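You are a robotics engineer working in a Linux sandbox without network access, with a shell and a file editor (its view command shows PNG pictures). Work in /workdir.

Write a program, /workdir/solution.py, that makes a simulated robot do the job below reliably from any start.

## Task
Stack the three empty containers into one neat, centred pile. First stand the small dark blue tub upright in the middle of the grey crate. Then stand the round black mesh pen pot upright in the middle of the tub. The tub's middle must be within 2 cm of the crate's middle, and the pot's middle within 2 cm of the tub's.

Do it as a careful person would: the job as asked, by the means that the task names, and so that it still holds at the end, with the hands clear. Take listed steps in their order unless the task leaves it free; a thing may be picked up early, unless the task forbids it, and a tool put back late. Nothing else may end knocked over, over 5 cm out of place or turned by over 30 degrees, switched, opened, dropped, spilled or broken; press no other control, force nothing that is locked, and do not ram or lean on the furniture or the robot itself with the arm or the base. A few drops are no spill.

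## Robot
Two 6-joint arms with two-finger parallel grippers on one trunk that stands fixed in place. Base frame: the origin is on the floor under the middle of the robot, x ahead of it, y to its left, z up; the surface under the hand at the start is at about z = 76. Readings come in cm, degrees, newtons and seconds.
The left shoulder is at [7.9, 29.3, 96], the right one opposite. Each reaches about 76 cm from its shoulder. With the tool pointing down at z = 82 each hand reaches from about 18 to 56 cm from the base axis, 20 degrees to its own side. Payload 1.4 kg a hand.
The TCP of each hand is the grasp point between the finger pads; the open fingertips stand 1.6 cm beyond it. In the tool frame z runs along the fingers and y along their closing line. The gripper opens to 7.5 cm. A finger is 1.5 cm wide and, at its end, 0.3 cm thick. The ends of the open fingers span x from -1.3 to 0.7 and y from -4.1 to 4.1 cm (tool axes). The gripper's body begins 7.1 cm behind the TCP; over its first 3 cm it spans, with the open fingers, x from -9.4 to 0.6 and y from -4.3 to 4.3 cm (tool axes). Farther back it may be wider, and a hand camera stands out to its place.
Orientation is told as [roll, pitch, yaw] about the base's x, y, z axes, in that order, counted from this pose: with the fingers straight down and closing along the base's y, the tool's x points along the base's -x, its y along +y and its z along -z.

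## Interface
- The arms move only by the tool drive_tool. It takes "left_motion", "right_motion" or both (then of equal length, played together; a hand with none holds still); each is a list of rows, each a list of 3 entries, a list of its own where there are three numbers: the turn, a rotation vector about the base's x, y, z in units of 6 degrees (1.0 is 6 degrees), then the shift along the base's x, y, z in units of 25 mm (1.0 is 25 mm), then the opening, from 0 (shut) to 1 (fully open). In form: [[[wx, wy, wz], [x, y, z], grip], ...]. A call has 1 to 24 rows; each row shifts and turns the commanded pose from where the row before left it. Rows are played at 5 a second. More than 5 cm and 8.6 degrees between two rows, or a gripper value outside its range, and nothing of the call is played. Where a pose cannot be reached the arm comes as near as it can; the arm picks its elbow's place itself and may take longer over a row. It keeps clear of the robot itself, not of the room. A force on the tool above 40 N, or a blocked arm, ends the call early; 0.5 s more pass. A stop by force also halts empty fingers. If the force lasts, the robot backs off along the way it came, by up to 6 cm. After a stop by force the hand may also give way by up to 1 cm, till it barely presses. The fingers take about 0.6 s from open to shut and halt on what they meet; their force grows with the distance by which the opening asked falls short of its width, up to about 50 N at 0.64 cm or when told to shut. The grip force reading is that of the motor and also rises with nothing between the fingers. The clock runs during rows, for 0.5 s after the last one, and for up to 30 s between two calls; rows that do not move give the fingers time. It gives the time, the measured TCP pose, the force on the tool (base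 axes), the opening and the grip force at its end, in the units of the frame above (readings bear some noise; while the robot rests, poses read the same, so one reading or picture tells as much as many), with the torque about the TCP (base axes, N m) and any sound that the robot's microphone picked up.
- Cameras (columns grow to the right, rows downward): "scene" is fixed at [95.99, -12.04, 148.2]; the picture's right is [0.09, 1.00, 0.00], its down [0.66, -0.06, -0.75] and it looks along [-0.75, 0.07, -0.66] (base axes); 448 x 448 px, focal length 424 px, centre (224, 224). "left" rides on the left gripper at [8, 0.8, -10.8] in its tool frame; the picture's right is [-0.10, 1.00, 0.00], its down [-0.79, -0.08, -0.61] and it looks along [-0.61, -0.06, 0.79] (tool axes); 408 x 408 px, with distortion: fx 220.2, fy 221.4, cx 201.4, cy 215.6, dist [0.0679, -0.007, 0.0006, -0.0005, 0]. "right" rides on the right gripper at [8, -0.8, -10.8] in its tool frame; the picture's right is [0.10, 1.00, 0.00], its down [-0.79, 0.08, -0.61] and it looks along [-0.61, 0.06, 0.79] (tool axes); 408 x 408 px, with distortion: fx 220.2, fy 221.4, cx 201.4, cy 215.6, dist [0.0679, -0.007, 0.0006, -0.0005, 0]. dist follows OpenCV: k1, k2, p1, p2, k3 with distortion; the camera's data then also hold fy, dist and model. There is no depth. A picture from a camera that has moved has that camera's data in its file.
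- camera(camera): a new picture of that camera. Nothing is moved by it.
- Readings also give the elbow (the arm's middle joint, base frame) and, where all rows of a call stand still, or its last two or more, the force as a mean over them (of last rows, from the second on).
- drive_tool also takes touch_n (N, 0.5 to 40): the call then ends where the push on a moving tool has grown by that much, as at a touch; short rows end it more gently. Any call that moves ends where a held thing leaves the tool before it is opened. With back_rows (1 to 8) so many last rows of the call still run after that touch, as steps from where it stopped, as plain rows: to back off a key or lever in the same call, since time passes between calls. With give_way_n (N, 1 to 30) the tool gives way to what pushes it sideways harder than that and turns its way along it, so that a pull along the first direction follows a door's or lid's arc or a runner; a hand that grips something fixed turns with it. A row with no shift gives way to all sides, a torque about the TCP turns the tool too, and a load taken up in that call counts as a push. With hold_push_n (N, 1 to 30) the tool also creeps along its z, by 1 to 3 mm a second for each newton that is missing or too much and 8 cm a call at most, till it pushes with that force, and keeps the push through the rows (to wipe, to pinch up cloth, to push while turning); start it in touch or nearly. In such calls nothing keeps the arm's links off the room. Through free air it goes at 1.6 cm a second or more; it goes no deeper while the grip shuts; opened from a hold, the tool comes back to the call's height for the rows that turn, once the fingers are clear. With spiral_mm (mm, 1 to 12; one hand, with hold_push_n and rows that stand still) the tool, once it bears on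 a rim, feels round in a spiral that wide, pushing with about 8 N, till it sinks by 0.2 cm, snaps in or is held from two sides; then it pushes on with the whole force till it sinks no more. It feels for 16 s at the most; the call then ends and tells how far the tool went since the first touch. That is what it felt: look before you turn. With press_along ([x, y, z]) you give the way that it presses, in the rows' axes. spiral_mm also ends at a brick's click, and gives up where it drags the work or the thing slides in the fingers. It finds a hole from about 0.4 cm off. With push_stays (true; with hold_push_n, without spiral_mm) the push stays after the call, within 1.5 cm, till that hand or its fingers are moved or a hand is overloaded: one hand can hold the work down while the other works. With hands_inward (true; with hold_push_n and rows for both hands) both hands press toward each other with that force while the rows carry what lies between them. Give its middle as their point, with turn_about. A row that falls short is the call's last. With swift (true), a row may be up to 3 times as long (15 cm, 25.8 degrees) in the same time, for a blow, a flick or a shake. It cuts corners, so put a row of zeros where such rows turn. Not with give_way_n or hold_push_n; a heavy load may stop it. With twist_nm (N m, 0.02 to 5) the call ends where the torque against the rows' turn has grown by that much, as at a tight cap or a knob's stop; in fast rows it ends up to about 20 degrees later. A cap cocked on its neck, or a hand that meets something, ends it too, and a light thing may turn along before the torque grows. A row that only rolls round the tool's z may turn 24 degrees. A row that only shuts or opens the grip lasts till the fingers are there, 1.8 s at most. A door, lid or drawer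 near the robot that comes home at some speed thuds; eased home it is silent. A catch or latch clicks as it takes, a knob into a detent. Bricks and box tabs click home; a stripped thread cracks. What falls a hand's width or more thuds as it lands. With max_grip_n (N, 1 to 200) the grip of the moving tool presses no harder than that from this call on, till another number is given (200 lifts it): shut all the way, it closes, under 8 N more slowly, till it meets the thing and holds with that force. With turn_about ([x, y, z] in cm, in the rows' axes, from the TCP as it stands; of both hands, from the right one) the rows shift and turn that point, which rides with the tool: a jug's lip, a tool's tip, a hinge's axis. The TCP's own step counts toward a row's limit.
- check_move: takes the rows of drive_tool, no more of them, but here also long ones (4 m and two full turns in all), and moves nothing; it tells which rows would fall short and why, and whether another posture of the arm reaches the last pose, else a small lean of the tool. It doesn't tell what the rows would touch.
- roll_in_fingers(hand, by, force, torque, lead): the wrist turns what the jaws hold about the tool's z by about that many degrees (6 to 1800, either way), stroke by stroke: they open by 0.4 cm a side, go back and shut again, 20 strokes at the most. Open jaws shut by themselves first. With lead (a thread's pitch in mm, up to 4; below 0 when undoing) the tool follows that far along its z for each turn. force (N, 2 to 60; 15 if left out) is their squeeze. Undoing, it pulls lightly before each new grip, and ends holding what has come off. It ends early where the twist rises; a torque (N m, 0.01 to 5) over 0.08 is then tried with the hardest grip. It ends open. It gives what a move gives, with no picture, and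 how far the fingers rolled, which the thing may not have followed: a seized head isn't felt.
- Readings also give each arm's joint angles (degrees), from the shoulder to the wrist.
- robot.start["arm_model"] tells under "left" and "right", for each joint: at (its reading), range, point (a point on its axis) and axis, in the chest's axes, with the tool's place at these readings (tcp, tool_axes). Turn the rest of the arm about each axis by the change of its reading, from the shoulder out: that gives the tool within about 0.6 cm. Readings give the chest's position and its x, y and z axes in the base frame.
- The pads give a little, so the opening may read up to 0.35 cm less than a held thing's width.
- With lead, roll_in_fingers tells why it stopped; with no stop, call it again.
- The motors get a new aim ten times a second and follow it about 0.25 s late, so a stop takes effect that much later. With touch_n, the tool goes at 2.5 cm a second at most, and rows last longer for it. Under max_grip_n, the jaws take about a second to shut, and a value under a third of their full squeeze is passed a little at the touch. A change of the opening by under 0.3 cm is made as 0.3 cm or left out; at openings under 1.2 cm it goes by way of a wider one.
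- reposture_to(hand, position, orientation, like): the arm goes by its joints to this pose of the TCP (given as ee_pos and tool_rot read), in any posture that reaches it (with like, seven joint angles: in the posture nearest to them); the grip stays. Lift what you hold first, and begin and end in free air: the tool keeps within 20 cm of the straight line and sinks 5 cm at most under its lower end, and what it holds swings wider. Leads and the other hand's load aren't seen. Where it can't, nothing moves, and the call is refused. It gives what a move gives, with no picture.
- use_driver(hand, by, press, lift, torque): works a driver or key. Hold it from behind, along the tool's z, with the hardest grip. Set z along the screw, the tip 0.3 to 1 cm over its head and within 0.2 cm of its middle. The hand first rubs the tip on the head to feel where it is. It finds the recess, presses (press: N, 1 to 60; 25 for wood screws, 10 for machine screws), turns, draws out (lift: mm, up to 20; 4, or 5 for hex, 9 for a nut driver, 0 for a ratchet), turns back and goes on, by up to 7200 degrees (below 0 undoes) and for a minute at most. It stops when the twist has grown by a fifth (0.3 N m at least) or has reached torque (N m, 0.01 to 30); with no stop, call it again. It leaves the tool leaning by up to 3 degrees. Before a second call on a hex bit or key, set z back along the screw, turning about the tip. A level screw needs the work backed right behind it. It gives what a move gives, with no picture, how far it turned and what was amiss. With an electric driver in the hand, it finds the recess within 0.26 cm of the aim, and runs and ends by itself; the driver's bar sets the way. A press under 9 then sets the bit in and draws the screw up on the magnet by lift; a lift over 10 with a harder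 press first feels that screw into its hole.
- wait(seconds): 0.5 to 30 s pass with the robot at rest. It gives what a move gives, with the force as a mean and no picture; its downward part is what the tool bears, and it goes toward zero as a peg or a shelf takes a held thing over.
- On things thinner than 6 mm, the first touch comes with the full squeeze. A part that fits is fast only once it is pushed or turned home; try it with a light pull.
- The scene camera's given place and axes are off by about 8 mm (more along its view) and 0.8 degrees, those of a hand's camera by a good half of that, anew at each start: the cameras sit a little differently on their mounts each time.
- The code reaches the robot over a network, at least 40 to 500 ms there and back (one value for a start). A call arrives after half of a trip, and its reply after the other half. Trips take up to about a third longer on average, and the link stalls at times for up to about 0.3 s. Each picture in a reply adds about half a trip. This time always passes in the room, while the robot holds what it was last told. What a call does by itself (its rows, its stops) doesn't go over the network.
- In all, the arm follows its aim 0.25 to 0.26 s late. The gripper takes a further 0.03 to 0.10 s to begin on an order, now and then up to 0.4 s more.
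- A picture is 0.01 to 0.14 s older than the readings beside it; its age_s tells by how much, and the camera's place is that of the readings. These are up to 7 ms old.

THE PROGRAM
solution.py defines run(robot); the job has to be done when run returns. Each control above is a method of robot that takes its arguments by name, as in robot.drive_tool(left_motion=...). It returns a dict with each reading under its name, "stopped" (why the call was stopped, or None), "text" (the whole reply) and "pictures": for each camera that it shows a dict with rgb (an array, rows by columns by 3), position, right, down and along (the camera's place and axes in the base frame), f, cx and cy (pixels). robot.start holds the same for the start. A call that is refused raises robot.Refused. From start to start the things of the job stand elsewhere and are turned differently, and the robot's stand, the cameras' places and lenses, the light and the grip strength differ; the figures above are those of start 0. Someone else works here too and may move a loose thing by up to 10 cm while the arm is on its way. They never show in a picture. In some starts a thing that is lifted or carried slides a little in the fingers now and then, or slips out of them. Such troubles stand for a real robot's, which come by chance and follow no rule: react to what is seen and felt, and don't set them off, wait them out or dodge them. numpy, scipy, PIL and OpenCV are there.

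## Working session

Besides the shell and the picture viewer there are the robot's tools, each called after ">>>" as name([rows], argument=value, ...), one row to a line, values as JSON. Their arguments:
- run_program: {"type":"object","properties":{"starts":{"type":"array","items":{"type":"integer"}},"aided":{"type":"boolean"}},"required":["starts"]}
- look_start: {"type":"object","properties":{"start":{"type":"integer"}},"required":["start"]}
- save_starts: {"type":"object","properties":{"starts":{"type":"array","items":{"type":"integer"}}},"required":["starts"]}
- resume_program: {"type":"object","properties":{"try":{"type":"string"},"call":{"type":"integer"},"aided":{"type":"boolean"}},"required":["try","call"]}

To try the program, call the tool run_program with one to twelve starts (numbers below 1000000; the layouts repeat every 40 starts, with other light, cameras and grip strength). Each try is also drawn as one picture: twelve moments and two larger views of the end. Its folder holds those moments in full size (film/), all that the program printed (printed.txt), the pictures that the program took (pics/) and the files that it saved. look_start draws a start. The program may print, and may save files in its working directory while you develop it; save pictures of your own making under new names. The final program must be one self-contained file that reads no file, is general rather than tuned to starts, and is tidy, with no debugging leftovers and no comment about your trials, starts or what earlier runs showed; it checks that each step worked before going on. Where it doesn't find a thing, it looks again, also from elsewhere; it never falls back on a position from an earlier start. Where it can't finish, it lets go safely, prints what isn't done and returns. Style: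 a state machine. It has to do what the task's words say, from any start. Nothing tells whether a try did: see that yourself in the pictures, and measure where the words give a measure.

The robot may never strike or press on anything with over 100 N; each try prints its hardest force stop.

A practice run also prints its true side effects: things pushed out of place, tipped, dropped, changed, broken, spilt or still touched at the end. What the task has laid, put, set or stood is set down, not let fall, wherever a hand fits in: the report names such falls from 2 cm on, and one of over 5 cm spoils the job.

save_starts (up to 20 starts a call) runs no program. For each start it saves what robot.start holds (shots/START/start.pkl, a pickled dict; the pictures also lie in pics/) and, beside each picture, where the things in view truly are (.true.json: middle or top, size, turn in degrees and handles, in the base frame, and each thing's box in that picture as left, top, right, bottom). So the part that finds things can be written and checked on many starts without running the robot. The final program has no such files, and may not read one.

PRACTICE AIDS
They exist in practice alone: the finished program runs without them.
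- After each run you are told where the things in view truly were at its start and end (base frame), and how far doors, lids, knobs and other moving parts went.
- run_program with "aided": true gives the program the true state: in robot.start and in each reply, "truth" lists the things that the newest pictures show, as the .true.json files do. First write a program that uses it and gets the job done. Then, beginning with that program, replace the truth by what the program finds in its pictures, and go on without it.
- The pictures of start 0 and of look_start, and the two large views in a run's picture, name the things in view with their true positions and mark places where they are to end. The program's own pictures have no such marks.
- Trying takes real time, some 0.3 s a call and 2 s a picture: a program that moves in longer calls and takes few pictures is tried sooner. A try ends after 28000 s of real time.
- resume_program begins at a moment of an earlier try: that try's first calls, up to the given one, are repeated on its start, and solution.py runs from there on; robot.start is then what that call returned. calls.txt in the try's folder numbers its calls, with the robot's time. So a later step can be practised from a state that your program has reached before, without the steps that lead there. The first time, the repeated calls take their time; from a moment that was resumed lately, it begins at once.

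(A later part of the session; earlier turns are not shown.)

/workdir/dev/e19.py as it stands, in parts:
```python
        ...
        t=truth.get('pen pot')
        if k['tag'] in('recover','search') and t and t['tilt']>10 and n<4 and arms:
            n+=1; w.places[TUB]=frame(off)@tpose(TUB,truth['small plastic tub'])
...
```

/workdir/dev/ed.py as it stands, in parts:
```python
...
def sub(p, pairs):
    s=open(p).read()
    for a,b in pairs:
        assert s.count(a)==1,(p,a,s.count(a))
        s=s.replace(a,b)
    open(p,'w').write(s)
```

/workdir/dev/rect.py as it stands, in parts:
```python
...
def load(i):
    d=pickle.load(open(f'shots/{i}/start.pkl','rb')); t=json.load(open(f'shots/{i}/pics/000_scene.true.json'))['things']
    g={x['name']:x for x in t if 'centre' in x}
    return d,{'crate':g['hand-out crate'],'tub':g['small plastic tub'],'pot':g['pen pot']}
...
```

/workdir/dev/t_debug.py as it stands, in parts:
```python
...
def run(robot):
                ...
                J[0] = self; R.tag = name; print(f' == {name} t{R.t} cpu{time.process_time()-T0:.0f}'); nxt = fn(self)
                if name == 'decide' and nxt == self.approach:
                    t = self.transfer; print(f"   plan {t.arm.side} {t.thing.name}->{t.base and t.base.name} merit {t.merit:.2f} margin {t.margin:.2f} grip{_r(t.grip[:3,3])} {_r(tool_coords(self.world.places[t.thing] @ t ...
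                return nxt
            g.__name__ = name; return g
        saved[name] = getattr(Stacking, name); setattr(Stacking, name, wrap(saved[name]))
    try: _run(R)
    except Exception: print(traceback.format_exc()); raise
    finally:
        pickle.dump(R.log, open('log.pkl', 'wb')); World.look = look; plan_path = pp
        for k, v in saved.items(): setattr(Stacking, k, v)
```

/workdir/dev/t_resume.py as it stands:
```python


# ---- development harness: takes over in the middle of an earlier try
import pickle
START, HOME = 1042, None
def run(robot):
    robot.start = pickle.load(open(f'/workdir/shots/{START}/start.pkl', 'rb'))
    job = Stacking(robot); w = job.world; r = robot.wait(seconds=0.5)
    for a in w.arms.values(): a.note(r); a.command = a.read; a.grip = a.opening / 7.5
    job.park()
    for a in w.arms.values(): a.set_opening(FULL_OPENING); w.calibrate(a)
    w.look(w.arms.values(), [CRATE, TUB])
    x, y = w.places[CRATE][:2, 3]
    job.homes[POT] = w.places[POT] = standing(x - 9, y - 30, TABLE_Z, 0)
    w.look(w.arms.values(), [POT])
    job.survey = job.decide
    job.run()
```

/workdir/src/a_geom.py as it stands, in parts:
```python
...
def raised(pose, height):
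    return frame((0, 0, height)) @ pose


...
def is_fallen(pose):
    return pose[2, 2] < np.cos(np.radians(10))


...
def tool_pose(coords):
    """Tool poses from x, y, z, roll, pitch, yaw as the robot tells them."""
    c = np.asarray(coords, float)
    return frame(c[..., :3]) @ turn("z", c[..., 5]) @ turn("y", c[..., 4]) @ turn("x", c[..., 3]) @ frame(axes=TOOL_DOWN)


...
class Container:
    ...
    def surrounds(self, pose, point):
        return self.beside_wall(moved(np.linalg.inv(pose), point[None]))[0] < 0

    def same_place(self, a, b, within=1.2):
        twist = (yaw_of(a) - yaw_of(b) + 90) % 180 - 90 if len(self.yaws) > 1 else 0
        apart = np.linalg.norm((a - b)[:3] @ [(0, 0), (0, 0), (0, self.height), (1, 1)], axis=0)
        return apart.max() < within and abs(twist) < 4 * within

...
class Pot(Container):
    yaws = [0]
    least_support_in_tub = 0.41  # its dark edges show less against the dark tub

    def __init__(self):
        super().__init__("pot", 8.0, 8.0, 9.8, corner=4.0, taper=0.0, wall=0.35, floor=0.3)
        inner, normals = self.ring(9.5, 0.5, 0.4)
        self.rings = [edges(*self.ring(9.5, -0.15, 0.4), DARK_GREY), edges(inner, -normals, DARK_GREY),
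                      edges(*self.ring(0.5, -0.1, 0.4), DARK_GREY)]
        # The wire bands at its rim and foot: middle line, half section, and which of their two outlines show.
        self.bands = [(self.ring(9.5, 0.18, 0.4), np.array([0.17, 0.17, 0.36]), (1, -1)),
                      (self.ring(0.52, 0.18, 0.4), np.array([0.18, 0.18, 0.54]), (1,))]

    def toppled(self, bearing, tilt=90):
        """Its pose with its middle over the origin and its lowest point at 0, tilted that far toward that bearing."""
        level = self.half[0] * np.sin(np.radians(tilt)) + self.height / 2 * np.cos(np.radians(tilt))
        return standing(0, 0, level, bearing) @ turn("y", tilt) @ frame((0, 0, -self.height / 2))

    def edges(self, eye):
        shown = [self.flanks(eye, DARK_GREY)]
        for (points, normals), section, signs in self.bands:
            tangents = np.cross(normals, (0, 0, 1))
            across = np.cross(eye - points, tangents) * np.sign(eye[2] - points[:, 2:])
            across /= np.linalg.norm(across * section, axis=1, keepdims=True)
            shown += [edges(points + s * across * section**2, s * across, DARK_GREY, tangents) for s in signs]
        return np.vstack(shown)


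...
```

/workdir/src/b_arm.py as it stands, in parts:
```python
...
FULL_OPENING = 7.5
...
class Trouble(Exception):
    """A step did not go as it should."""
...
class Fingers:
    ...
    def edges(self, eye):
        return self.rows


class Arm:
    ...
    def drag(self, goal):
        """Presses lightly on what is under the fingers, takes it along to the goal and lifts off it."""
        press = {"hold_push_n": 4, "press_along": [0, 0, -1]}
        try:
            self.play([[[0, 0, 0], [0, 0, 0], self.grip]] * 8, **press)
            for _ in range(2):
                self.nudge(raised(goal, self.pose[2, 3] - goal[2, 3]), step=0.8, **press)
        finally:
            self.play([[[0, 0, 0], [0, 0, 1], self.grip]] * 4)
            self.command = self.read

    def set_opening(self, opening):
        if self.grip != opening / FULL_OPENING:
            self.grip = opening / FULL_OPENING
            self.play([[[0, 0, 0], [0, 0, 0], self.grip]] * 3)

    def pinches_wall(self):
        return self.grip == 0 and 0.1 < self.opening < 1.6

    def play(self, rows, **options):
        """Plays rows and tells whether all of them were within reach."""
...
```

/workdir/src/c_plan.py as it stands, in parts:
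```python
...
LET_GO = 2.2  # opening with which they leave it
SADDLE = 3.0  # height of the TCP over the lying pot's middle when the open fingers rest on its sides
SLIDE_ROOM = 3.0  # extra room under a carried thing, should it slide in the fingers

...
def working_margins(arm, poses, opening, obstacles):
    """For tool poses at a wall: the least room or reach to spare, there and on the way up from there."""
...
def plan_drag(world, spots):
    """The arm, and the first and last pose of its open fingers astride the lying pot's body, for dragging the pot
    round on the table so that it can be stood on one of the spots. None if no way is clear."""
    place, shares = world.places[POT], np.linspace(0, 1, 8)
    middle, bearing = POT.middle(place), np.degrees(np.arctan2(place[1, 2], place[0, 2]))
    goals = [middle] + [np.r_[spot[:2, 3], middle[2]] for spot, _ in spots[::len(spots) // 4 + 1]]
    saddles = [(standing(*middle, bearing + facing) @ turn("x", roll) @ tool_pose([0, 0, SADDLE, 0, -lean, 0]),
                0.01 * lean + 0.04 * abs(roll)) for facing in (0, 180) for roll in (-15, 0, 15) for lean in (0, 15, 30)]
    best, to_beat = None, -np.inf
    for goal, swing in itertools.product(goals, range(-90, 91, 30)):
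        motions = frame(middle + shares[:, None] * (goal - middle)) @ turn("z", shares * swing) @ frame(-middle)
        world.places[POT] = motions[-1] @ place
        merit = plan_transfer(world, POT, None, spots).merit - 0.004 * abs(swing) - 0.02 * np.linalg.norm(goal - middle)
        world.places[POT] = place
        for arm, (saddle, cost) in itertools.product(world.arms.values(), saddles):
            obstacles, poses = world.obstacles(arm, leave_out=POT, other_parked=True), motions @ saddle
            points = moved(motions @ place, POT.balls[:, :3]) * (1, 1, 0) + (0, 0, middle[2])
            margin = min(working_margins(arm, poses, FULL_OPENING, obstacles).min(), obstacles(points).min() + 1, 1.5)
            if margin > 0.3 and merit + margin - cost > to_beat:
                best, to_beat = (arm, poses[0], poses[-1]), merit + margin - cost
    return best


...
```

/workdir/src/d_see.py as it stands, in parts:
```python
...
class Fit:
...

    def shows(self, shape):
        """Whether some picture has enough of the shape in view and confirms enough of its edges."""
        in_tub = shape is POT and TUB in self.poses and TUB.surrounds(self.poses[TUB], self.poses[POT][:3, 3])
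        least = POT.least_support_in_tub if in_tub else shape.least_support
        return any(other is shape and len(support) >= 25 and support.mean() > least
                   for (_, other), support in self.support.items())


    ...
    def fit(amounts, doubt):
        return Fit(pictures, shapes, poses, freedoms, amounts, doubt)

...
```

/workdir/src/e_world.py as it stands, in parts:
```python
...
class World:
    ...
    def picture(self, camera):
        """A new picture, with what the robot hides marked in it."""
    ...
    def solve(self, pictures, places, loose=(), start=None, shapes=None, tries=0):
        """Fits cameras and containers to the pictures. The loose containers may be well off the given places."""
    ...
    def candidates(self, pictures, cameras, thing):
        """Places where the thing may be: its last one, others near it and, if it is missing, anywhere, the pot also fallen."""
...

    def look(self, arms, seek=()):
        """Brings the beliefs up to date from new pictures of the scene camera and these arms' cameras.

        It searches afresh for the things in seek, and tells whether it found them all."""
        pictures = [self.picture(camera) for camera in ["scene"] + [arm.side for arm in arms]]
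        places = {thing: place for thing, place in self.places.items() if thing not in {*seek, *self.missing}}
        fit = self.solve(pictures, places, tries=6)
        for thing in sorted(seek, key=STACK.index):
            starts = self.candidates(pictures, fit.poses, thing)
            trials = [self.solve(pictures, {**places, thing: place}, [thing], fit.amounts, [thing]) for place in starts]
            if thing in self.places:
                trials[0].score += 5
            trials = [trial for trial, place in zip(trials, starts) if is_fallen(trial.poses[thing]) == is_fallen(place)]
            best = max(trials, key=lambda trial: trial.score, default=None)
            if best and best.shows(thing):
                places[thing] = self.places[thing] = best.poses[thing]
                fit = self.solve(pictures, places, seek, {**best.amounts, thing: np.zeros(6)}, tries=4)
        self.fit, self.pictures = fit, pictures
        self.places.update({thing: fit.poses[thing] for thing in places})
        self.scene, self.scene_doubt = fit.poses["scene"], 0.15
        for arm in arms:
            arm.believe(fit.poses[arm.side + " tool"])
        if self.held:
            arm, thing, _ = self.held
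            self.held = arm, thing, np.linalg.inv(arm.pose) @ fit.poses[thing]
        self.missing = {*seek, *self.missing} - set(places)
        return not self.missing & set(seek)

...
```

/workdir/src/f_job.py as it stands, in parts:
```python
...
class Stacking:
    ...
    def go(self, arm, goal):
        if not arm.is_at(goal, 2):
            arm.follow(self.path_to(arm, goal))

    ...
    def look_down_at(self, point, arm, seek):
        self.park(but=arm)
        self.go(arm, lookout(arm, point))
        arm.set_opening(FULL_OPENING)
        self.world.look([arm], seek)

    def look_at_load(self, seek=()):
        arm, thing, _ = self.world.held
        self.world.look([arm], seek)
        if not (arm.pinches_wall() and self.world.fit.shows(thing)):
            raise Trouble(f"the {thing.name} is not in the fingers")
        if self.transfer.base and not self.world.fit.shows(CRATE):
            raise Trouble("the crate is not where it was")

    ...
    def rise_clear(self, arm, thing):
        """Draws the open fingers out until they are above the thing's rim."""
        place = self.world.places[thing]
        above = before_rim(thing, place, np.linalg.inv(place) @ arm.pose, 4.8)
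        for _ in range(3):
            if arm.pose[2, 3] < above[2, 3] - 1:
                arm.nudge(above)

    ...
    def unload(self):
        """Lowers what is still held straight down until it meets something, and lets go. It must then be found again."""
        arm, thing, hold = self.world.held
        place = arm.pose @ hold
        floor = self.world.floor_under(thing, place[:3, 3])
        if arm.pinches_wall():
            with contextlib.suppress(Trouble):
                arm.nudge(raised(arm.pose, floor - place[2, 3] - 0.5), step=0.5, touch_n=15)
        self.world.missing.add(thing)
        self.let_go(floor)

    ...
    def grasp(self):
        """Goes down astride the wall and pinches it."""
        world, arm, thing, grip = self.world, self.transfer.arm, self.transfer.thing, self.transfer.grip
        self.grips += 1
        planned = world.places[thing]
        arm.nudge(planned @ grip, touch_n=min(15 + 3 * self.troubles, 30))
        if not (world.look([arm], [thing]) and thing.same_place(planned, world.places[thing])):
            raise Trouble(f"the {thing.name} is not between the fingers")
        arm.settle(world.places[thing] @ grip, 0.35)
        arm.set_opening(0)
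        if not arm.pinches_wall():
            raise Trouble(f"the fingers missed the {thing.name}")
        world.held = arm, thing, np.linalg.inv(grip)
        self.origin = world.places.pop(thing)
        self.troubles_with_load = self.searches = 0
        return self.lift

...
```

View /tmp/m.png

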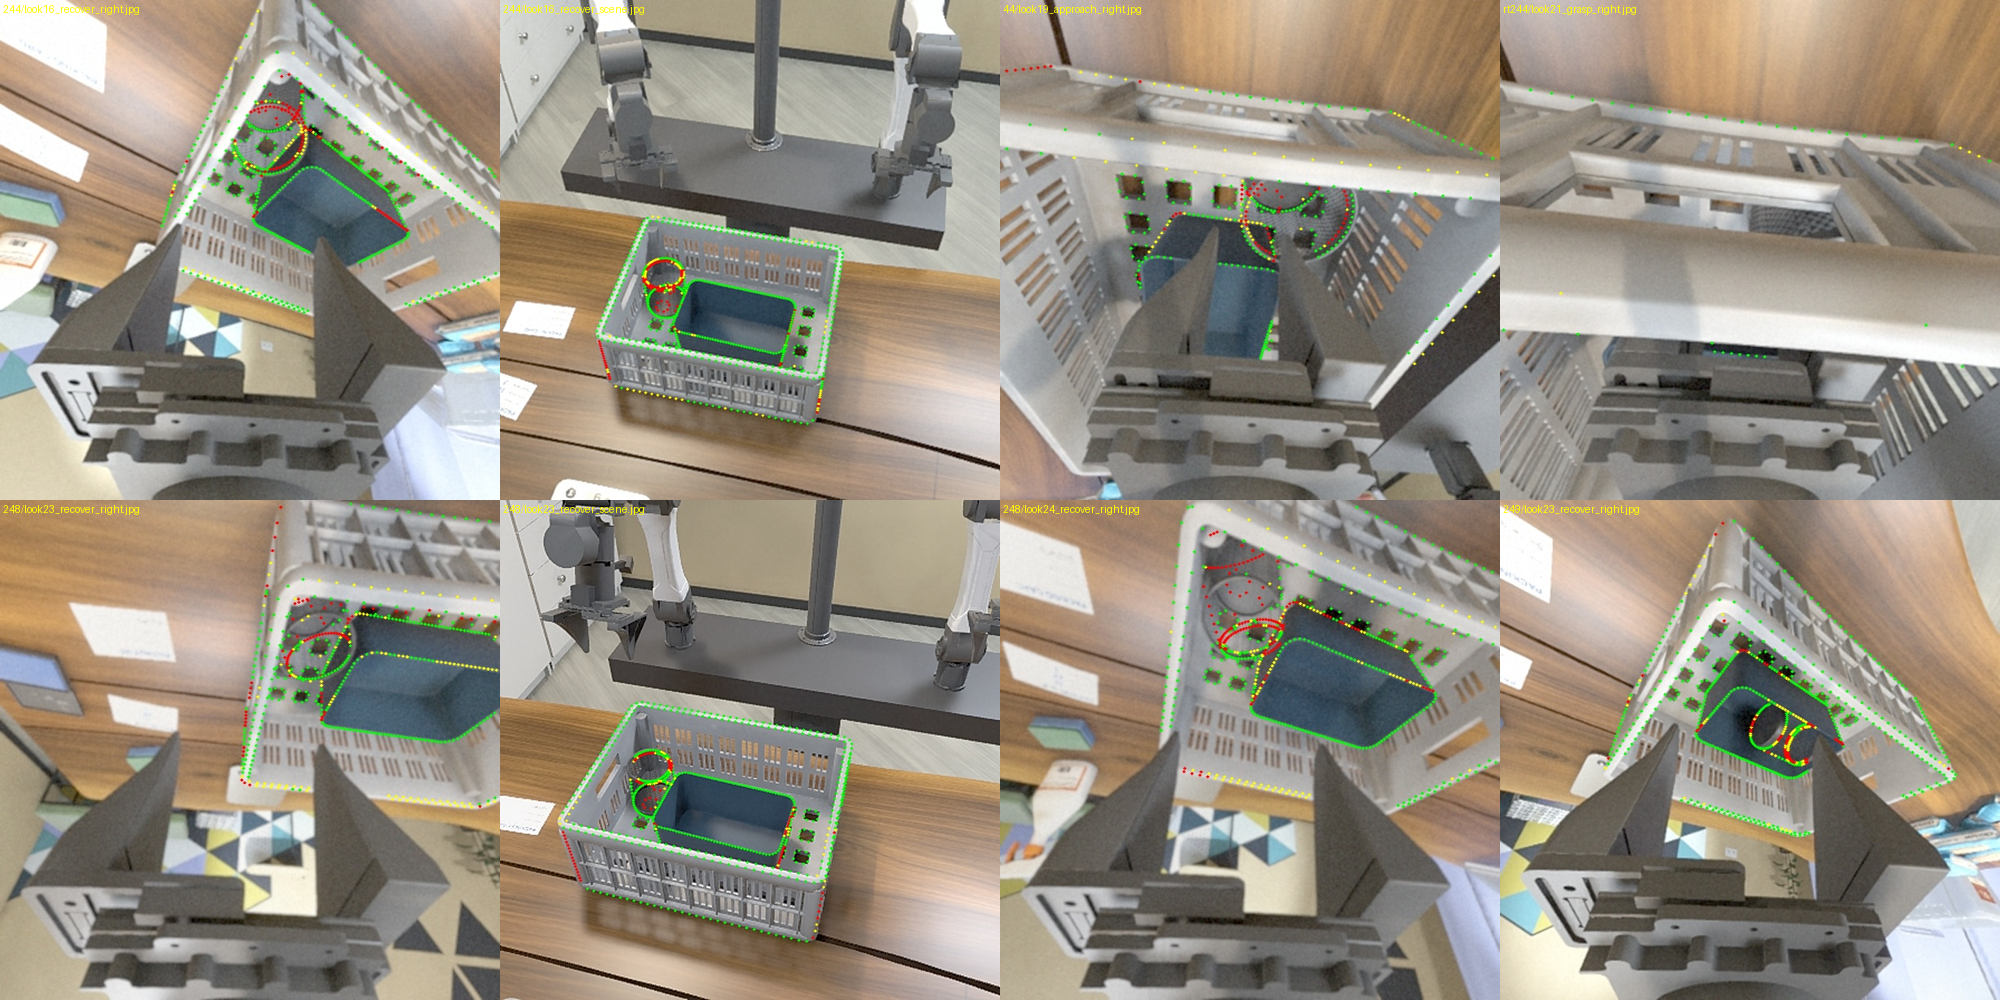

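```bash
cd /workdir && export OMP_NUM_THREADS=1 OPENBLAS_NUM_THREADS=1 && PYTHONPATH=dev python - <<'EOF'
from ed import sub
sub('src/a_geom.py',[("""    least_support_in_tub = 0.41  # its dark edges show less against the dark tub
""","""    least_support_in_crate = 0.41  # its edges show less against the other containers than against the table
""")])
sub('src/d_see.py',[
("""    def shows(self, shape):
        \"\"\"Whether some picture has enough of the shape in view and confirms enough of its edges.\"\"\"
        in_tub = shape is POT and TUB in self.poses and TUB.surrounds(self.poses[TUB], self.poses[POT][:3, 3])
        least = POT.least_support_in_tub if in_tub else shape.least_support
        return any(other is shape and len(support) >= 25 and support.mean() > least
                   for (_, other), support in self.support.items())
""","""    def shares(self, shape):
        \"\"\"For each picture that has enough of the shape in view, the share of its edges that it confirms.\"\"\"
        return [support.mean() for (_, other), support in self.support.items() if other is shape and len(support) >= 25]

    def shows(self, shape):
        in_crate = shape is POT and CRATE in self.poses and CRATE.surrounds(self.poses[CRATE], self.poses[POT][:3, 3])
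        return max(self.shares(shape), default=0) > (POT.least_support_in_crate if in_crate else shape.least_support)
"""),
])
sub('src/e_world.py',[
("""            starts = self.candidates(pictures, fit.poses, thing)
            trials = [self.solve(pictures, {**places, thing: place}, [thing], fit.amounts, [thing]) for place in starts]
            if thing in self.places:
                trials[0].score += 5
            trials = [trial for trial, place in zip(trials, starts) if is_fallen(trial.poses[thing]) == is_fallen(place)]
            best = max(trials, key=lambda trial: trial.score, default=None)
            if best and best.shows(thing):
""","""            best = self.find(pictures, fit, places, thing)
            if best and best.shows(thing):
"""),
("""    def look(self, arms, seek=()):
""","""    def find(self, pictures, fit, places, thing):
        \"\"\"The best fit of the thing among those places. A fallen pose has more freedom to suit one picture by chance,
        so it must be clearly better than a standing one and agree with every picture.\"\"\"
        best, to_beat = None, -np.inf
        for place in self.candidates(pictures, fit.poses, thing):
            trial = self.solve(pictures, {**places, thing: place}, [thing], fit.amounts, [thing])
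            score = trial.score + 5 * (place is self.places.get(thing)) - 15 * is_fallen(place)
            doubtful = is_fallen(place) and not (is_fallen(trial.poses[thing]) and min(trial.shares(thing), default=0) > 0.39)
            if score > to_beat and not doubtful:
                best, to_beat = trial, score
        return best

    def look(self, arms, seek=()):
"""),
])
sub('src/b_arm.py',[
("""        finally:
            self.play(""","""        finally:
            self.set_opening(FULL_OPENING)
            self.play("""),
("Presses lightly on what is under the fingers, takes it along to the goal and lifts off it.","Presses lightly on what is under the fingers, takes it along to the goal, opens and lifts off it."),
])
sub('src/c_plan.py',[
("""SADDLE = 3.0  # height of the TCP over the lying pot's middle when the open fingers rest on its sides
""","""SADDLE = 6.9  # opening with which they rest on the sides of the lying pot
"""),
("tool_pose([0, 0, SADDLE, 0, -lean, 0])","tool_pose([0, 0, 3.2, 0, -lean, 0])"),
("working_margins(arm, poses, FULL_OPENING, obstacles)","working_margins(arm, poses, SADDLE, obstacles)"),
])
sub('src/f_job.py',[
("""        arm.set_opening(FULL_OPENING)
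        self.go(arm, raised(first, 6))""","""        arm.set_opening(SADDLE)
        self.go(arm, raised(first, 6))"""),
("""        if not (arm.pinches_wall() and self.world.fit.shows(thing)):
""","""        if not arm.pinches_wall() or (self.world.fit.shares(thing) and not self.world.fit.shows(thing)):
"""),
("""        if not (world.look([arm], [thing]) and thing.same_place(planned, world.places[thing])):
            raise Trouble(f"the {thing.name} is not between the fingers")
""","""        if world.look([arm], [thing]) and not thing.same_place(planned, world.places[thing]):
            raise Trouble(f"the {thing.name} is not between the fingers")
"""),
("""        \"\"\"Goes down astride the wall and pinches it.\"\"\"""","""        \"\"\"Goes down astride the wall and pinches it. Where the crate hides the thing, the opening alone tells of the grip.\"\"\""""),
("""        self.origin = world.places.pop(thing)
""","""        world.missing.discard(thing)
        self.origin = world.places.pop(thing)
"""),
("""        with contextlib.suppress(Trouble):
            self.rise_clear(arm, thing)
""","""        if arm.grip < 1:
            with contextlib.suppress(Trouble):
                self.rise_clear(arm, thing)
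"""),
])
sub('dev/t_resume.py',[("robot.start = pickle.load(open(f'/workdir/shots/{START}/start.pkl', 'rb'))","robot.start = pickle.load(open(f'/workdir/runs/{START}/log.pkl', 'rb'))[0][2]"),("START, HOME = 1042, None","START = '031_start244'")])
sub('dev/e19.py',[("t['tilt']>10 and n<4","(t['tilt']>10 or os.environ.get('ALL')) and n<int(os.environ.get('N',4))")])
EOF
(ALL=1 N=3 timeout 560 python dev/e19.py /tmp/f2.png 031_start248 031_start244 031_start249 > /tmp/o1 2>&1 & N=1 timeout 560 python dev/e19.py /tmp/f3.png 017_start201 017_start205 017_start210 019_start226 031_start241 031_start243 031_start246 031_start247 > /tmp/o2 2>&1; wait; cat /tmp/o1 /tmp/o2); cat src/*.py dev/t_resume.py dev/t_debug.py > solution.py
```

```text
031_start248 recover False err [ 2.42  5.75 -1.20] tilt 0/0 bearing 0/yaw -67.0  22s
031_start248 recover True err [ 0.56 -0.21  0.00] tilt 0/0 bearing 0/yaw -67.0 s0.51/171 r0.42/185 23s
031_start248 recover True err [ 0.50 -0.27  0.00] tilt 0/0 bearing 0/yaw -67.0 s0.50/171 r0.47/142 20s
031_start244 recover True err [ 0.48 -0.18  0.00] tilt 0/0 bearing 0/yaw -107.0 s0.45/183 r0.41/134 24s
031_start244 search True err [ 1.13 -1.75 -1.20] tilt 0/0 bearing 0/yaw -107.0 s0.25/137 l0.48/129 23s
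031_start244 recover True err [ 0.55 -0.16  0.00] tilt 0/0 bearing 0/yaw -107.0 s0.45/183 r0.44/150 23s
031_start249 recover True err [ 0.67 -0.24  0.11] tilt 94/90 bearing 87/yaw 0.0 s0.54/89 r0.44/135 25s
031_start249 recover True err [ 0.95  0.26 -0.22] tilt 84/90 bearing -92/yaw 0.0 s0.38/113 r0.52/122 26s
031_start249 recover True err [ 0.54 -0.08  0.26] tilt 92/90 bearing 90/yaw 0.0 s0.58/89 r0.44/138 19s
017_start201 recover True err [ 0.23  0.07 -0.04] tilt 23/24 bearing -89/yaw -105.0 s0.62/198 r0.52/198 20s
017_start205 recover True err [ 0.49 -0.00 -0.06] tilt 16/16 bearing -98/yaw -83.0 s0.57/198 r0.52/198 27s
017_start210 recover False err [ 2.42  5.75 -0.60] tilt 0/90 bearing 0/yaw -6.0  23s
019_start226 recover True err [36.45 10.93  2.10] tilt 0/90 bearing 0/yaw -121.0 s0.46/52 r0.27/19 18s
031_start241 recover True err [ 0.53 -0.08 -0.04] tilt 91/90 bearing -57/yaw -147.0 s0.77/181 r0.75/198 21s
031_start243 recover True err [ 0.22 -0.26  0.02] tilt 91/90 bearing -65/yaw -155.0 s0.64/198 r0.75/198 16s
031_start247 recover True err [-0.01 -0.31 -0.16] tilt 91/90 bearing -123/yaw -33.0 s0.77/130 r0.61/134 13s
```

>>> resume_program(try="031_start244", call=72, aided=true)

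```text
start 244: the program ran to its end; ended at 463 s after 118 calls; force stops 0; side effects: none; picture: runs/032_start244/film.png
truly, at the start (base frame, cm): small plastic tub middle [44.0, 34.0, 80.5], turned 0.0 degrees; crate top [47.0, 3.0, 77.2], turned -90.0 degrees; pen pot middle [38.0, -27.0, 80.9], turned -90.0 degrees; small plastic tub top [44.0, 34.0, 76.3], turned 0.0 degrees; hand-out crate middle [47.0, 3.0, 84.5], turned -90.0 degrees; wet wipe pack middle [33.4, 83.8, 78.5], turned -40.0 degrees; travel wipe sachet middle [35.3, 88.8, 81.5], turned -78.0 degrees; wet wipe pack middle [50.2, 85.9, 83.6], turned -7.0 degrees; wet wipe pack middle [41.4, 90.9, 78.5], turned -37.0 degrees; wet wipe pack middle [60.8, 81.2, 78.5], turned -4.0 degrees
truly, at the end (base frame, cm): small plastic tub middle [46.8, 3.3, 81.7], turned -89.0 degrees; crate top [47.0, 3.0, 77.2], turned -90.0 degrees; pen pot middle [47.5, 3.9, 82.4], turned -156.0 degrees; packing card middle [50.0, -36.0, 76.0], turned -86.0 degrees; rubber stamp middle [44.0, -55.0, 79.9], turned -80.0 degrees; hand-out crate middle [47.0, 3.0, 84.5], turned -90.0 degrees
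truly, parts that move: kitchen scale tare button slides from 0 (shut) to 2 (open) mm: -0 at the start, -0 to -0 on the way, -0 at the end
Done: the tub is 0.3 cm off the crate's middle, the pot 1.1 cm off the tub's.
```

```bash
cd /workdir && cp solution_v6_11of12.py solution.py && PYTHONPATH=dev python - <<'EOF'
from ed import sub
sub('src/e_world.py',[("""        best, to_beat = None, -np.inf
        for place in self.candidates""","""        best, to_beat = None, 12 if thing in self.missing else -np.inf
        for place in self.candidates""")])
EOF
grep -l "DROP tub" runs/*/printed.txt | while read f; do echo "$f: $(grep -h -E 'DROP|AFTER|one:' $f | tr '\n' ' ' | cut -c1-200)"; done; grep -E "==|plan|look.*\['c', 't', 'p'\]" runs/032_start244/dbg.txt | cut -c1-200 | tail -22
```

```text
runs/018_start212/printed.txt: DROP tub [40.6, 6.7, 106.1] AFTER {'centre': [56.5, 38.3, 80.5], 'yaw': 34.0, 'tilt': 180} ['tub'] 
runs/018_start213/printed.txt: DROP tub [39.3, 34.9, 88.6] AFTER {'centre': [38.2, 29.0, 80.5], 'yaw': -1.0, 'tilt': 0} [] 
runs/018_start214/printed.txt: DROP tub [50.4, -5.4, 105.1] AFTER {'centre': [56.6, -0.1, 81.7], 'yaw': -58.0, 'tilt': 0} [] 
runs/018_start215/printed.txt: DROP tub [41.2, 10.5, 105.4] AFTER {'centre': [46.4, 20.5, 80.5], 'yaw': -3.0, 'tilt': 0} [] 
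runs/018_start216/printed.txt: DROP tub [46.5, 9.6, 104.0] AFTER {'centre': [41.7, 6.4, 81.7], 'yaw': -27.0, 'tilt': 0} [] 
runs/018_start217/printed.txt: DROP tub [46.2, 39.0, 97.4] AFTER {'centre': [43.2, 33.2, 80.5], 'yaw': -1.0, 'tilt': 0} [] 
runs/018_start218/printed.txt: DROP tub [47.8, -3.2, 84.3] AFTER {'centre': [42.4, -1.5, 84.7], 'yaw': -90.0, 'tilt': 2} [] 
runs/018_start219/printed.txt: DROP tub [40.6, 2.7, 106.7] AFTER {'centre': [58.3, 36.4, 80.5], 'yaw': -14.0, 'tilt': 180} [] 
runs/018_start221/printed.txt: DROP tub [47.7, 23.4, 92.5] AFTER {'centre': [47.5, 31.3, 80.5], 'yaw': -6.0, 'tilt': 0} [] 
runs/018_start222/printed.txt: DROP tub [54.9, 14.1, 105.6] AFTER {'centre': [60.0, 27.3, 80.5], 'yaw': 6.0, 'tilt': 0} [] 
runs/018_start223/printed.txt: DROP tub [42.1, 34.9, 106.7] AFTER {'centre': [41.1, 31.9, 80.5], 'yaw': 4.0, 'tilt': 0} [] 
runs/019_start225/printed.txt: DROP tub [40.3, -3.6, 97.1] Done: the tub is 0.2 cm off the crate's middle, the pot 0.5 cm off the tub's. 
runs/019_start228/printed.txt: DROP tub [48.0, 4.8, 90.0] Done: the tub is 0.1 cm off the crate's middle, the pot 0.8 cm off the tub's. 
runs/019_start229/printed.txt: DROP tub [46.5, -6.1, 87.1] Done: the tub is 0.1 cm off the crate's middle, the pot 0.4 cm off the tub's. 
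runs/019_start230/printed.txt: DROP tub [40.6, 4.1, 93.6] Done: the tub is 0.2 cm off the crate's middle, the pot 0.2 cm off the tub's. 
runs/019_start231/printed.txt: DROP tub [40.5, -4.4, 97.7] Done: the tub is 0.2 cm off the crate's middle, the pot 0.9 cm off the tub's. 
runs/019_start234/printed.txt: DROP tub [45.0, 16.2, 98.0] Done: the tub is 0.3 cm off the crate's middle, the pot 0.5 cm off the tub's. 
 == decide t310.0 cpu90
   plan right tub->crate merit 2.73 margin 2.67 grip[-0.4, 6.0, 6.5] [42.0, 4.5, 83.7, -5.5, -19.9, 89.2] [41.4, 2.5, 83.7, -5.5, -19.9, 91.6]
 == approach t310.0 cpu90
 == grasp t326.1 cpu98
 == lift t339.3 cpu102
 == carry t340.7 cpu106
 == align t346.2 cpu110
 == set_down t351.7 cpu113
 == inspect t360.9 cpu113
 == decide t365.6 cpu123
   plan right pot->tub merit 2.72 margin 2.79 grip[3.5, -1.0, 7.2] [41.5, -29.8, 83.2, -0.0, -20.0, 50.2] [49.3, 0.1, 84.7, -0.0, -20.0, 35.6]
 == approach t365.6 cpu123
 == grasp t387.1 cpu131
 == lift t398.2 cpu133
 == carry t399.6 cpu137
 == align t425.7 cpu151
 == set_down t430.3 cpu154
 == inspect t441.4 cpu154
  look26 ['c', 't', 'p'] miss[] c[47.5, 3.1, 84.5]e[0.5, 0.1, 0.0] t[47.6, 3.4, 81.8]e[0.8, 0.1, 0.0] p[48.0, 3.9, 82.4]e[0.5, -0.0, 0.0] h[0.5, -0.4, -0.4][0.6, 2.7, 1.9] sc0.74/385 st0.77/145 sp0.58
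 == decide t445.9 cpu166
 == finish t445.9 cpu166
  look27 ['c', 't', 'p'] miss[] c[47.6, 3.0, 84.5]e[0.6, 0.0, 0.0] t[47.5, 3.2, 81.8]e[0.7, -0.1, 0.0] p[48.4, 3.8, 82.4]e[0.9, -0.1, 0.0] h[-0.1, -0.1, 0.4][-0.3, 2.6, 2.1] sc0.72/385 st0.70/147 sp0.
```

```bash
cd /workdir && sed -i 's/^WAY = .*/WAY = (12, 38)/' dev/t_drop2.py && cat src/*.py dev/t_debug.py dev/t_drop2.py > solution.py
```

```text
(no output)
```

>>> run_program(starts=[250,251,252,253,254,255,256,257,258,259], aided=true)

```text
start 250: the program ran to its end; ended at 579 s after 98 calls; force stops 0; side effects: pens tipped; pens was dropped, not set down; picture: runs/033_start250/film.png
truly, at the start (base frame, cm): small plastic tub middle [39.0, 24.0, 80.5], turned 0.0 degrees; crate top [42.0, -7.0, 77.2], turned -90.0 degrees; pen pot middle [33.0, -37.0, 80.9], turned -90.0 degrees; small plastic tub top [39.0, 24.0, 76.3], turned 0.0 degrees; hand-out crate middle [42.0, -7.0, 84.5], turned -90.0 degrees; packing card middle [45.0, -46.0, 76.0], turned -86.0 degrees
truly, at the end (base frame, cm): small plastic tub middle [42.0, -6.5, 81.7], turned -91.0 degrees; crate top [42.0, -7.0, 77.2], turned -90.0 degrees; pen pot middle [43.2, -1.8, 81.5], turned 0.0 degrees; small plastic tub top [42.0, -6.5, 77.5], turned -91.0 degrees; hand-out crate middle [42.0, -7.0, 84.5], turned -90.0 degrees; packing card middle [45.0, -46.0, 76.0], turned -86.0 degrees
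DROP [39.7, -27.8, 106.7] [0.7, -1.0, 0.0]
carry: the held thing left the tool (harness)
decide: no grip is within reach for the next move
decide: no grip is within reach for the next move
decide: no grip is within reach for the next move
decide: no grip is within reach for the next move
decide: no grip is within reach for the next move
decide: no grip is within reach for the next move
decide: no grip is within reach for the next move
decide: no grip is within reach for the next move
decide: no grip is within reach for the next move
decide: no grip is within reach for the next move
decide: no grip is within reach for the next move
decide: no grip is within reach for the next move
decide: no grip is within reach for the next move
decide: no grip is within reach for the next move
decide: no grip is within reach for the next move
Not done: the pot is not seen standing in the middle of the tub.

start 251: the program ran to its end; ended at 418 s after 189 calls; force stops 0; side effects: none; picture: runs/033_start251/film.png
truly, at the start (base frame, cm): small plastic tub middle [44.0, 39.0, 80.5], turned 0.0 degrees; pen pot middle [38.0, -22.0, 80.9], turned -90.0 degrees; small plastic tub top [44.0, 39.0, 76.3], turned 0.0 degrees; hand-out crate middle [47.0, 8.0, 84.5], turned -90.0 degrees; wet wipe pack middle [33.4, 88.8, 78.5], turned -40.0 degrees; travel wipe sachet middle [35.3, 93.8, 81.5], turned -78.0 degrees; packing card middle [50.0, -31.0, 76.0], turned -86.0 degrees; wet wipe pack middle [50.2, 90.9, 83.6], turned -7.0 degrees; wet wipe pack middle [41.4, 95.9, 78.5], turned -37.0 degrees
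truly, at the end (base frame, cm): small plastic tub middle [47.2, 8.0, 81.7], turned -92.0 degrees; pen pot middle [47.5, 8.3, 82.4], turned -23.0 degrees; rubber stamp middle [44.0, -50.0, 79.9], turned -80.0 degrees; packing card middle [50.0, -31.0, 76.0], turned -86.0 degrees; hand-out crate middle [47.0, 8.0, 84.5], turned -90.0 degrees
truly, parts that move: kitchen scale tare button slides from 0 (shut) to 2 (open) mm: -0 at the start, -0 to -0 on the way, -0 at the end
DROP [44.8, -11.6, 107.2] [0.0, -1.2, 0.0]
carry: the held thing left the tool (harness)
Done: the tub is 0.1 cm off the crate's middle, the pot 0.5 cm off the tub's.

start 252: the program ran to its end; ended at 368 s after 130 calls; force stops 0; side effects: pens tipped; stamp was pushed out of place; pens was dropped, not set down; picture: runs/033_start252/film.png
truly, at the start (base frame, cm): small plastic tub middle [44.0, 24.0, 80.5], turned 0.0 degrees; crate top [47.0, -7.0, 77.2], turned -90.0 degrees; pen pot middle [38.0, -37.0, 80.9], turned -90.0 degrees; small plastic tub top [44.0, 24.0, 76.3], turned 0.0 degrees; hand-out crate middle [47.0, -7.0, 84.5], turned -90.0 degrees; wet wipe pack middle [33.4, 73.8, 78.5], turned -40.0 degrees; travel wipe sachet middle [35.3, 78.8, 81.5], turned -78.0 degrees; wet wipe pack middle [50.2, 75.9, 83.6], turned -7.0 degrees; wet wipe pack middle [41.4, 80.9, 78.5], turned -37.0 degrees; wet wipe pack middle [60.8, 71.2, 78.5], turned -4.0 degrees; packing card middle [50.0, -46.0, 76.0], turned -86.0 degrees; wet wipe pack middle [59.2, 81.5, 87.6], turned -88.0 degrees; wet wipe pack middle [49.7, 89.8, 83.4], turned -165.0 degrees
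truly, at the end (base frame, cm): small plastic tub middle [46.9, -6.9, 81.7], turned -90.0 degrees; pen pot middle [44.5, -64.8, 80.0], turned 175.0 degrees; hand-out crate middle [47.0, -7.0, 84.5], turned -90.0 degrees; packing card middle [50.0, -46.0, 76.0], turned -86.0 degrees
DROP [42.2, -32.0, 106.3] [0.5, -1.1, 0.0]
carry: the held thing left the tool (harness)
Not done: the pot is not seen standing in the middle of the tub.

start 253: the program ran to its end; ended at 552 s after 213 calls; force stops 0; side effects: card was pushed out of place; picture: runs/033_start253/film.png
truly, at the start (base frame, cm): small plastic tub middle [39.0, 29.0, 80.5], turned 0.0 degrees; crate top [42.0, -2.0, 77.2], turned -90.0 degrees; pen pot middle [33.0, -32.0, 80.9], turned -90.0 degrees; small plastic tub top [39.0, 29.0, 76.3], turned 0.0 degrees; hand-out crate middle [42.0, -2.0, 84.5], turned -90.0 degrees; packing card middle [45.0, -41.0, 76.0], turned -86.0 degrees
truly, at the end (base frame, cm): small plastic tub middle [42.2, -2.2, 81.7], turned -90.0 degrees; crate top [42.0, -2.0, 77.2], turned -90.0 degrees; pen pot middle [42.4, -1.9, 82.4], turned 42.0 degrees; small plastic tub top [42.2, -2.2, 77.5], turned -90.0 degrees; packing card middle [40.0, -46.6, 76.0], turned -58.0 degrees; rubber stamp middle [39.0, -60.0, 79.9], turned -80.0 degrees; hand-out crate middle [42.0, -2.0, 84.5], turned -90.0 degrees
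truly, parts that move: kitchen scale tare button slides from 0 (shut) to 2 (open) mm: -0 at the start, -0 to -0 on the way, -0 at the end
DROP [39.6, -19.8, 105.4] [-0.1, -1.2, 0.0]
carry: the held thing left the tool (harness)
carry: the right arm stopped in row 7 (right hand): the held thing left the tool; the commanded pose is now the measured one
Done: the tub is 0.3 cm off the crate's middle, the pot 0.5 cm off the tub's.

start 254: the program ran to its end; ended at 633 s after 137 calls; force stops 0; side effects: pens tipped; pens was dropped, not set down; pen pot was let fall 15 cm into its place; picture: runs/033_start254/film.png
truly, at the start (base frame, cm): small plastic tub middle [54.0, 24.0, 80.5], turned 0.0 degrees; crate top [57.0, -7.0, 77.2], turned -90.0 degrees; pen pot middle [48.0, -37.0, 80.9], turned -90.0 degrees; small plastic tub top [54.0, 24.0, 76.3], turned 0.0 degrees; hand-out crate middle [57.0, -7.0, 84.5], turned -90.0 degrees; wet wipe pack middle [43.4, 73.8, 78.5], turned -40.0 degrees; travel wipe sachet middle [45.3, 78.8, 81.5], turned -78.0 degrees
truly, at the end (base frame, cm): small plastic tub middle [57.6, -7.1, 81.7], turned -89.0 degrees; crate top [57.0, -7.0, 77.2], turned -90.0 degrees; pen pot middle [65.8, -41.3, 79.9], turned -112.0 degrees; small plastic tub top [57.6, -7.1, 77.5], turned -89.0 degrees
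DROP [51.5, -37.9, 102.4] [-0.6, -1.1, 0.0]
carry: the held thing left the tool (harness)
decide: no grip is within reach for the next move
decide: no grip is within reach for the next move
decide: no grip is within reach for the next move
decide: no grip is within reach for the next move
decide: no grip is within reach for the next move
decide: no grip is within reach for the next move
decide: no grip is within reach for the next move
decide: no grip is within reach for the next move
decide: no grip is within reach for the next move
decide: no grip is within reach for the next move
decide: no grip is within reach for the next move
decide: no grip is within reach for the next move
decide: no grip is within reach for the next move
decide: no grip is within reach for the next move
decide: no grip is within reach for the next move
Not done: the pot is not seen standing in the middle of the tub.

start 255: the program ran to its end; ended at 433 s after 205 calls; force stops 0; side effects: none; picture: runs/033_start255/film.png
truly, at the start (base frame, cm): small plastic tub middle [44.0, 24.0, 80.5], turned 0.0 degrees; crate top [47.0, -7.0, 77.2], turned -90.0 degrees; pen pot middle [38.0, -37.0, 80.9], turned -90.0 degrees; small plastic tub top [44.0, 24.0, 76.3], turned 0.0 degrees; hand-out crate middle [47.0, -7.0, 84.5], turned -90.0 degrees; wet wipe pack middle [33.4, 73.8, 78.5], turned -40.0 degrees; travel wipe sachet middle [35.3, 78.8, 81.5], turned -78.0 degrees; wet wipe pack middle [50.2, 75.9, 83.6], turned -7.0 degrees; wet wipe pack middle [41.4, 80.9, 78.5], turned -37.0 degrees; wet wipe pack middle [60.8, 71.2, 78.5], turned -4.0 degrees; wet wipe pack middle [59.2, 81.5, 87.6], turned -88.0 degrees; wet wipe pack middle [49.7, 89.8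, 83.4], turned -165.0 degrees; packing card middle [50.0, -46.0, 76.0], turned -86.0 degrees
truly, at the end (base frame, cm): small plastic tub middle [47.4, -6.8, 81.7], turned -89.0 degrees; pen pot middle [47.5, -6.7, 82.4], turned -74.0 degrees; small plastic tub top [47.4, -6.8, 77.5], turned -89.0 degrees; hand-out crate middle [47.0, -7.0, 84.5], turned -90.0 degrees; packing card middle [50.0, -46.0, 76.0], turned -86.0 degrees
DROP [44.8, -24.7, 106.0] [-0.2, -1.2, 0.0]
carry: the held thing left the tool (harness)
Done: the tub is 0.5 cm off the crate's middle, the pot 0.4 cm off the tub's.

start 256: the program ran to its end; ended at 354 s after 136 calls; force stops 0; side effects: none; picture: runs/033_start256/film.png
truly, at the start (base frame, cm): small plastic tub middle [39.0, 29.0, 80.5], turned 0.0 degrees; crate top [42.0, -2.0, 77.2], turned -90.0 degrees; pen pot middle [33.0, -32.0, 80.9], turned -90.0 degrees; small plastic tub top [39.0, 29.0, 76.3], turned 0.0 degrees; hand-out crate middle [42.0, -2.0, 84.5], turned -90.0 degrees; wet wipe pack middle [28.4, 78.8, 78.5], turned -40.0 degrees; travel wipe sachet middle [30.3, 83.8, 81.5], turned -78.0 degrees; wet wipe pack middle [45.2, 80.9, 83.6], turned -7.0 degrees; wet wipe pack middle [36.4, 85.9, 78.5], turned -37.0 degrees; wet wipe pack middle [55.8, 76.2, 78.5], turned -4.0 degrees; wet wipe pack middle [54.2, 86.5, 87.6], turned -88.0 degrees; packing card middle [45.0, -41.0, 76.0], turned -86.0 degrees
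truly, at the end (base frame, cm): small plastic tub middle [41.8, -2.2, 81.7], turned -90.0 degrees; crate top [42.0, -2.0, 77.2], turned -90.0 degrees; pen pot middle [42.0, -1.9, 82.4], turned 64.0 degrees; small plastic tub top [41.8, -2.2, 77.5], turned -90.0 degrees; packing card middle [45.7, -41.1, 76.0], turned -89.0 degrees; hand-out crate middle [42.0, -2.0, 84.5], turned -90.0 degrees; rubber stamp middle [39.0, -60.0, 79.9], turned -80.0 degrees
truly, parts that move: kitchen scale tare button slides from 0 (shut) to 2 (open) mm: -0 at the start, -0 to -0 on the way, -0 at the end
DROP [38.9, -26.8, 106.4] [-0.4, -1.1, 0.0]
carry: the held thing left the tool (harness)
Done: the tub is 0.2 cm off the crate's middle, the pot 0.3 cm off the tub's.

start 257: the program ran to its end; ended at 285 s after 115 calls; force stops 0; side effects: none; picture: runs/033_start257/film.png
truly, at the start (base frame, cm): small plastic tub middle [44.0, 34.0, 80.5], turned 0.0 degrees; crate top [47.0, 3.0, 77.2], turned -90.0 degrees; pen pot middle [38.0, -27.0, 80.9], turned -90.0 degrees; small plastic tub top [44.0, 34.0, 76.3], turned 0.0 degrees; hand-out crate middle [47.0, 3.0, 84.5], turned -90.0 degrees; packing card middle [50.0, -36.0, 76.0], turned -86.0 degrees
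truly, at the end (base frame, cm): small plastic tub middle [46.7, 2.9, 81.7], turned -90.0 degrees; pen pot middle [47.0, 3.2, 82.4], turned -72.0 degrees; packing card middle [50.6, -36.6, 76.0], turned -85.0 degrees; rubber stamp middle [44.0, -55.0, 79.9], turned -80.0 degrees; hand-out crate middle [47.0, 3.0, 84.5], turned -90.0 degrees
DROP [42.7, -30.9, 96.8] [-1.0, -0.7, 0.0]
carry: the held thing left the tool (harness)
Done: the tub is 0.3 cm off the crate's middle, the pot 0.4 cm off the tub's.

start 258: the program ran to its end; ended at 655 s after 291 calls; force stops 0; side effects: none; picture: runs/033_start258/film.png
truly, at the start (base frame, cm): small plastic tub middle [39.0, 29.0, 80.5], turned 0.0 degrees; crate top [42.0, -2.0, 77.2], turned -90.0 degrees; pen pot middle [33.0, -32.0, 80.9], turned -90.0 degrees; small plastic tub top [39.0, 29.0, 76.3], turned 0.0 degrees; hand-out crate middle [42.0, -2.0, 84.5], turned -90.0 degrees
truly, at the end (base frame, cm): small plastic tub middle [41.9, -1.9, 81.7], turned -90.0 degrees; crate top [42.0, -2.0, 77.2], turned -90.0 degrees; pen pot middle [42.3, -2.1, 82.4], turned -143.0 degrees; small plastic tub top [41.9, -1.9, 77.5], turned -90.0 degrees; packing card middle [45.0, -41.0, 76.0], turned -86.0 degrees; hand-out crate middle [42.0, -2.0, 84.5], turned -90.0 degrees; rubber stamp middle [39.0, -60.0, 79.9], turned -80.0 degrees
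truly, parts that move: kitchen scale tare button slides from 0 (shut) to 2 (open) mm: -0 at the start, -0 to -0 on the way, -0 at the end
DROP [38.4, -22.5, 106.4] [-0.8, 0.9, 0.0]
carry: the held thing left the tool (harness)
grasp: the pot is not between the fingers
grasp: the pot is not between the fingers
grasp: the pot is not between the fingers
grasp: the pot is not between the fingers
lift: the pot is not in the fingers
Done: the tub is 0.2 cm off the crate's middle, the pot 0.8 cm off the tub's.

start 259: the program ran to its end; ended at 789 s after 288 calls; force stops 0; side effects: none; picture: runs/033_start259/film.png
truly, at the start (base frame, cm): small plastic tub middle [44.0, 19.0, 80.5], turned 0.0 degrees; pen pot middle [38.0, -42.0, 80.9], turned -90.0 degrees; small plastic tub top [44.0, 19.0, 76.3], turned 0.0 degrees; hand-out crate middle [47.0, -12.0, 84.5], turned -90.0 degrees; wet wipe pack middle [33.4, 68.8, 78.5], turned -40.0 degrees; travel wipe sachet middle [35.3, 73.8, 81.5], turned -78.0 degrees; wet wipe pack middle [50.2, 70.9, 83.6], turned -7.0 degrees; wet wipe pack middle [41.4, 75.9, 78.5], turned -37.0 degrees; wet wipe pack middle [60.8, 66.2, 78.5], turned -4.0 degrees; packing card middle [50.0, -51.0, 76.0], turned -86.0 degrees; wet wipe pack middle [59.2, 76.5, 87.6], turned -88.0 degrees
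truly, at the end (base frame, cm): small plastic tub middle [46.8, -12.1, 81.7], turned -91.0 degrees; pen pot middle [47.1, -12.0, 82.4], turned -2.0 degrees; hand-out crate middle [47.0, -12.0, 84.5], turned -90.0 degrees; packing card middle [50.4, -51.0, 76.0], turned -86.0 degrees
truly, parts that move: kitchen scale tare button slides from 0 (shut) to 2 (open) mm: -0 at the start, -0 to -0 on the way, -0 at the end
DROP [42.2, -44.3, 103.6] [-1.0, 0.7, 0.0]
carry: the held thing left the tool (harness)
approach: the right arm fell short
Done: the tub is 0.4 cm off the crate's middle, the pot 1.0 cm off the tub's.
```

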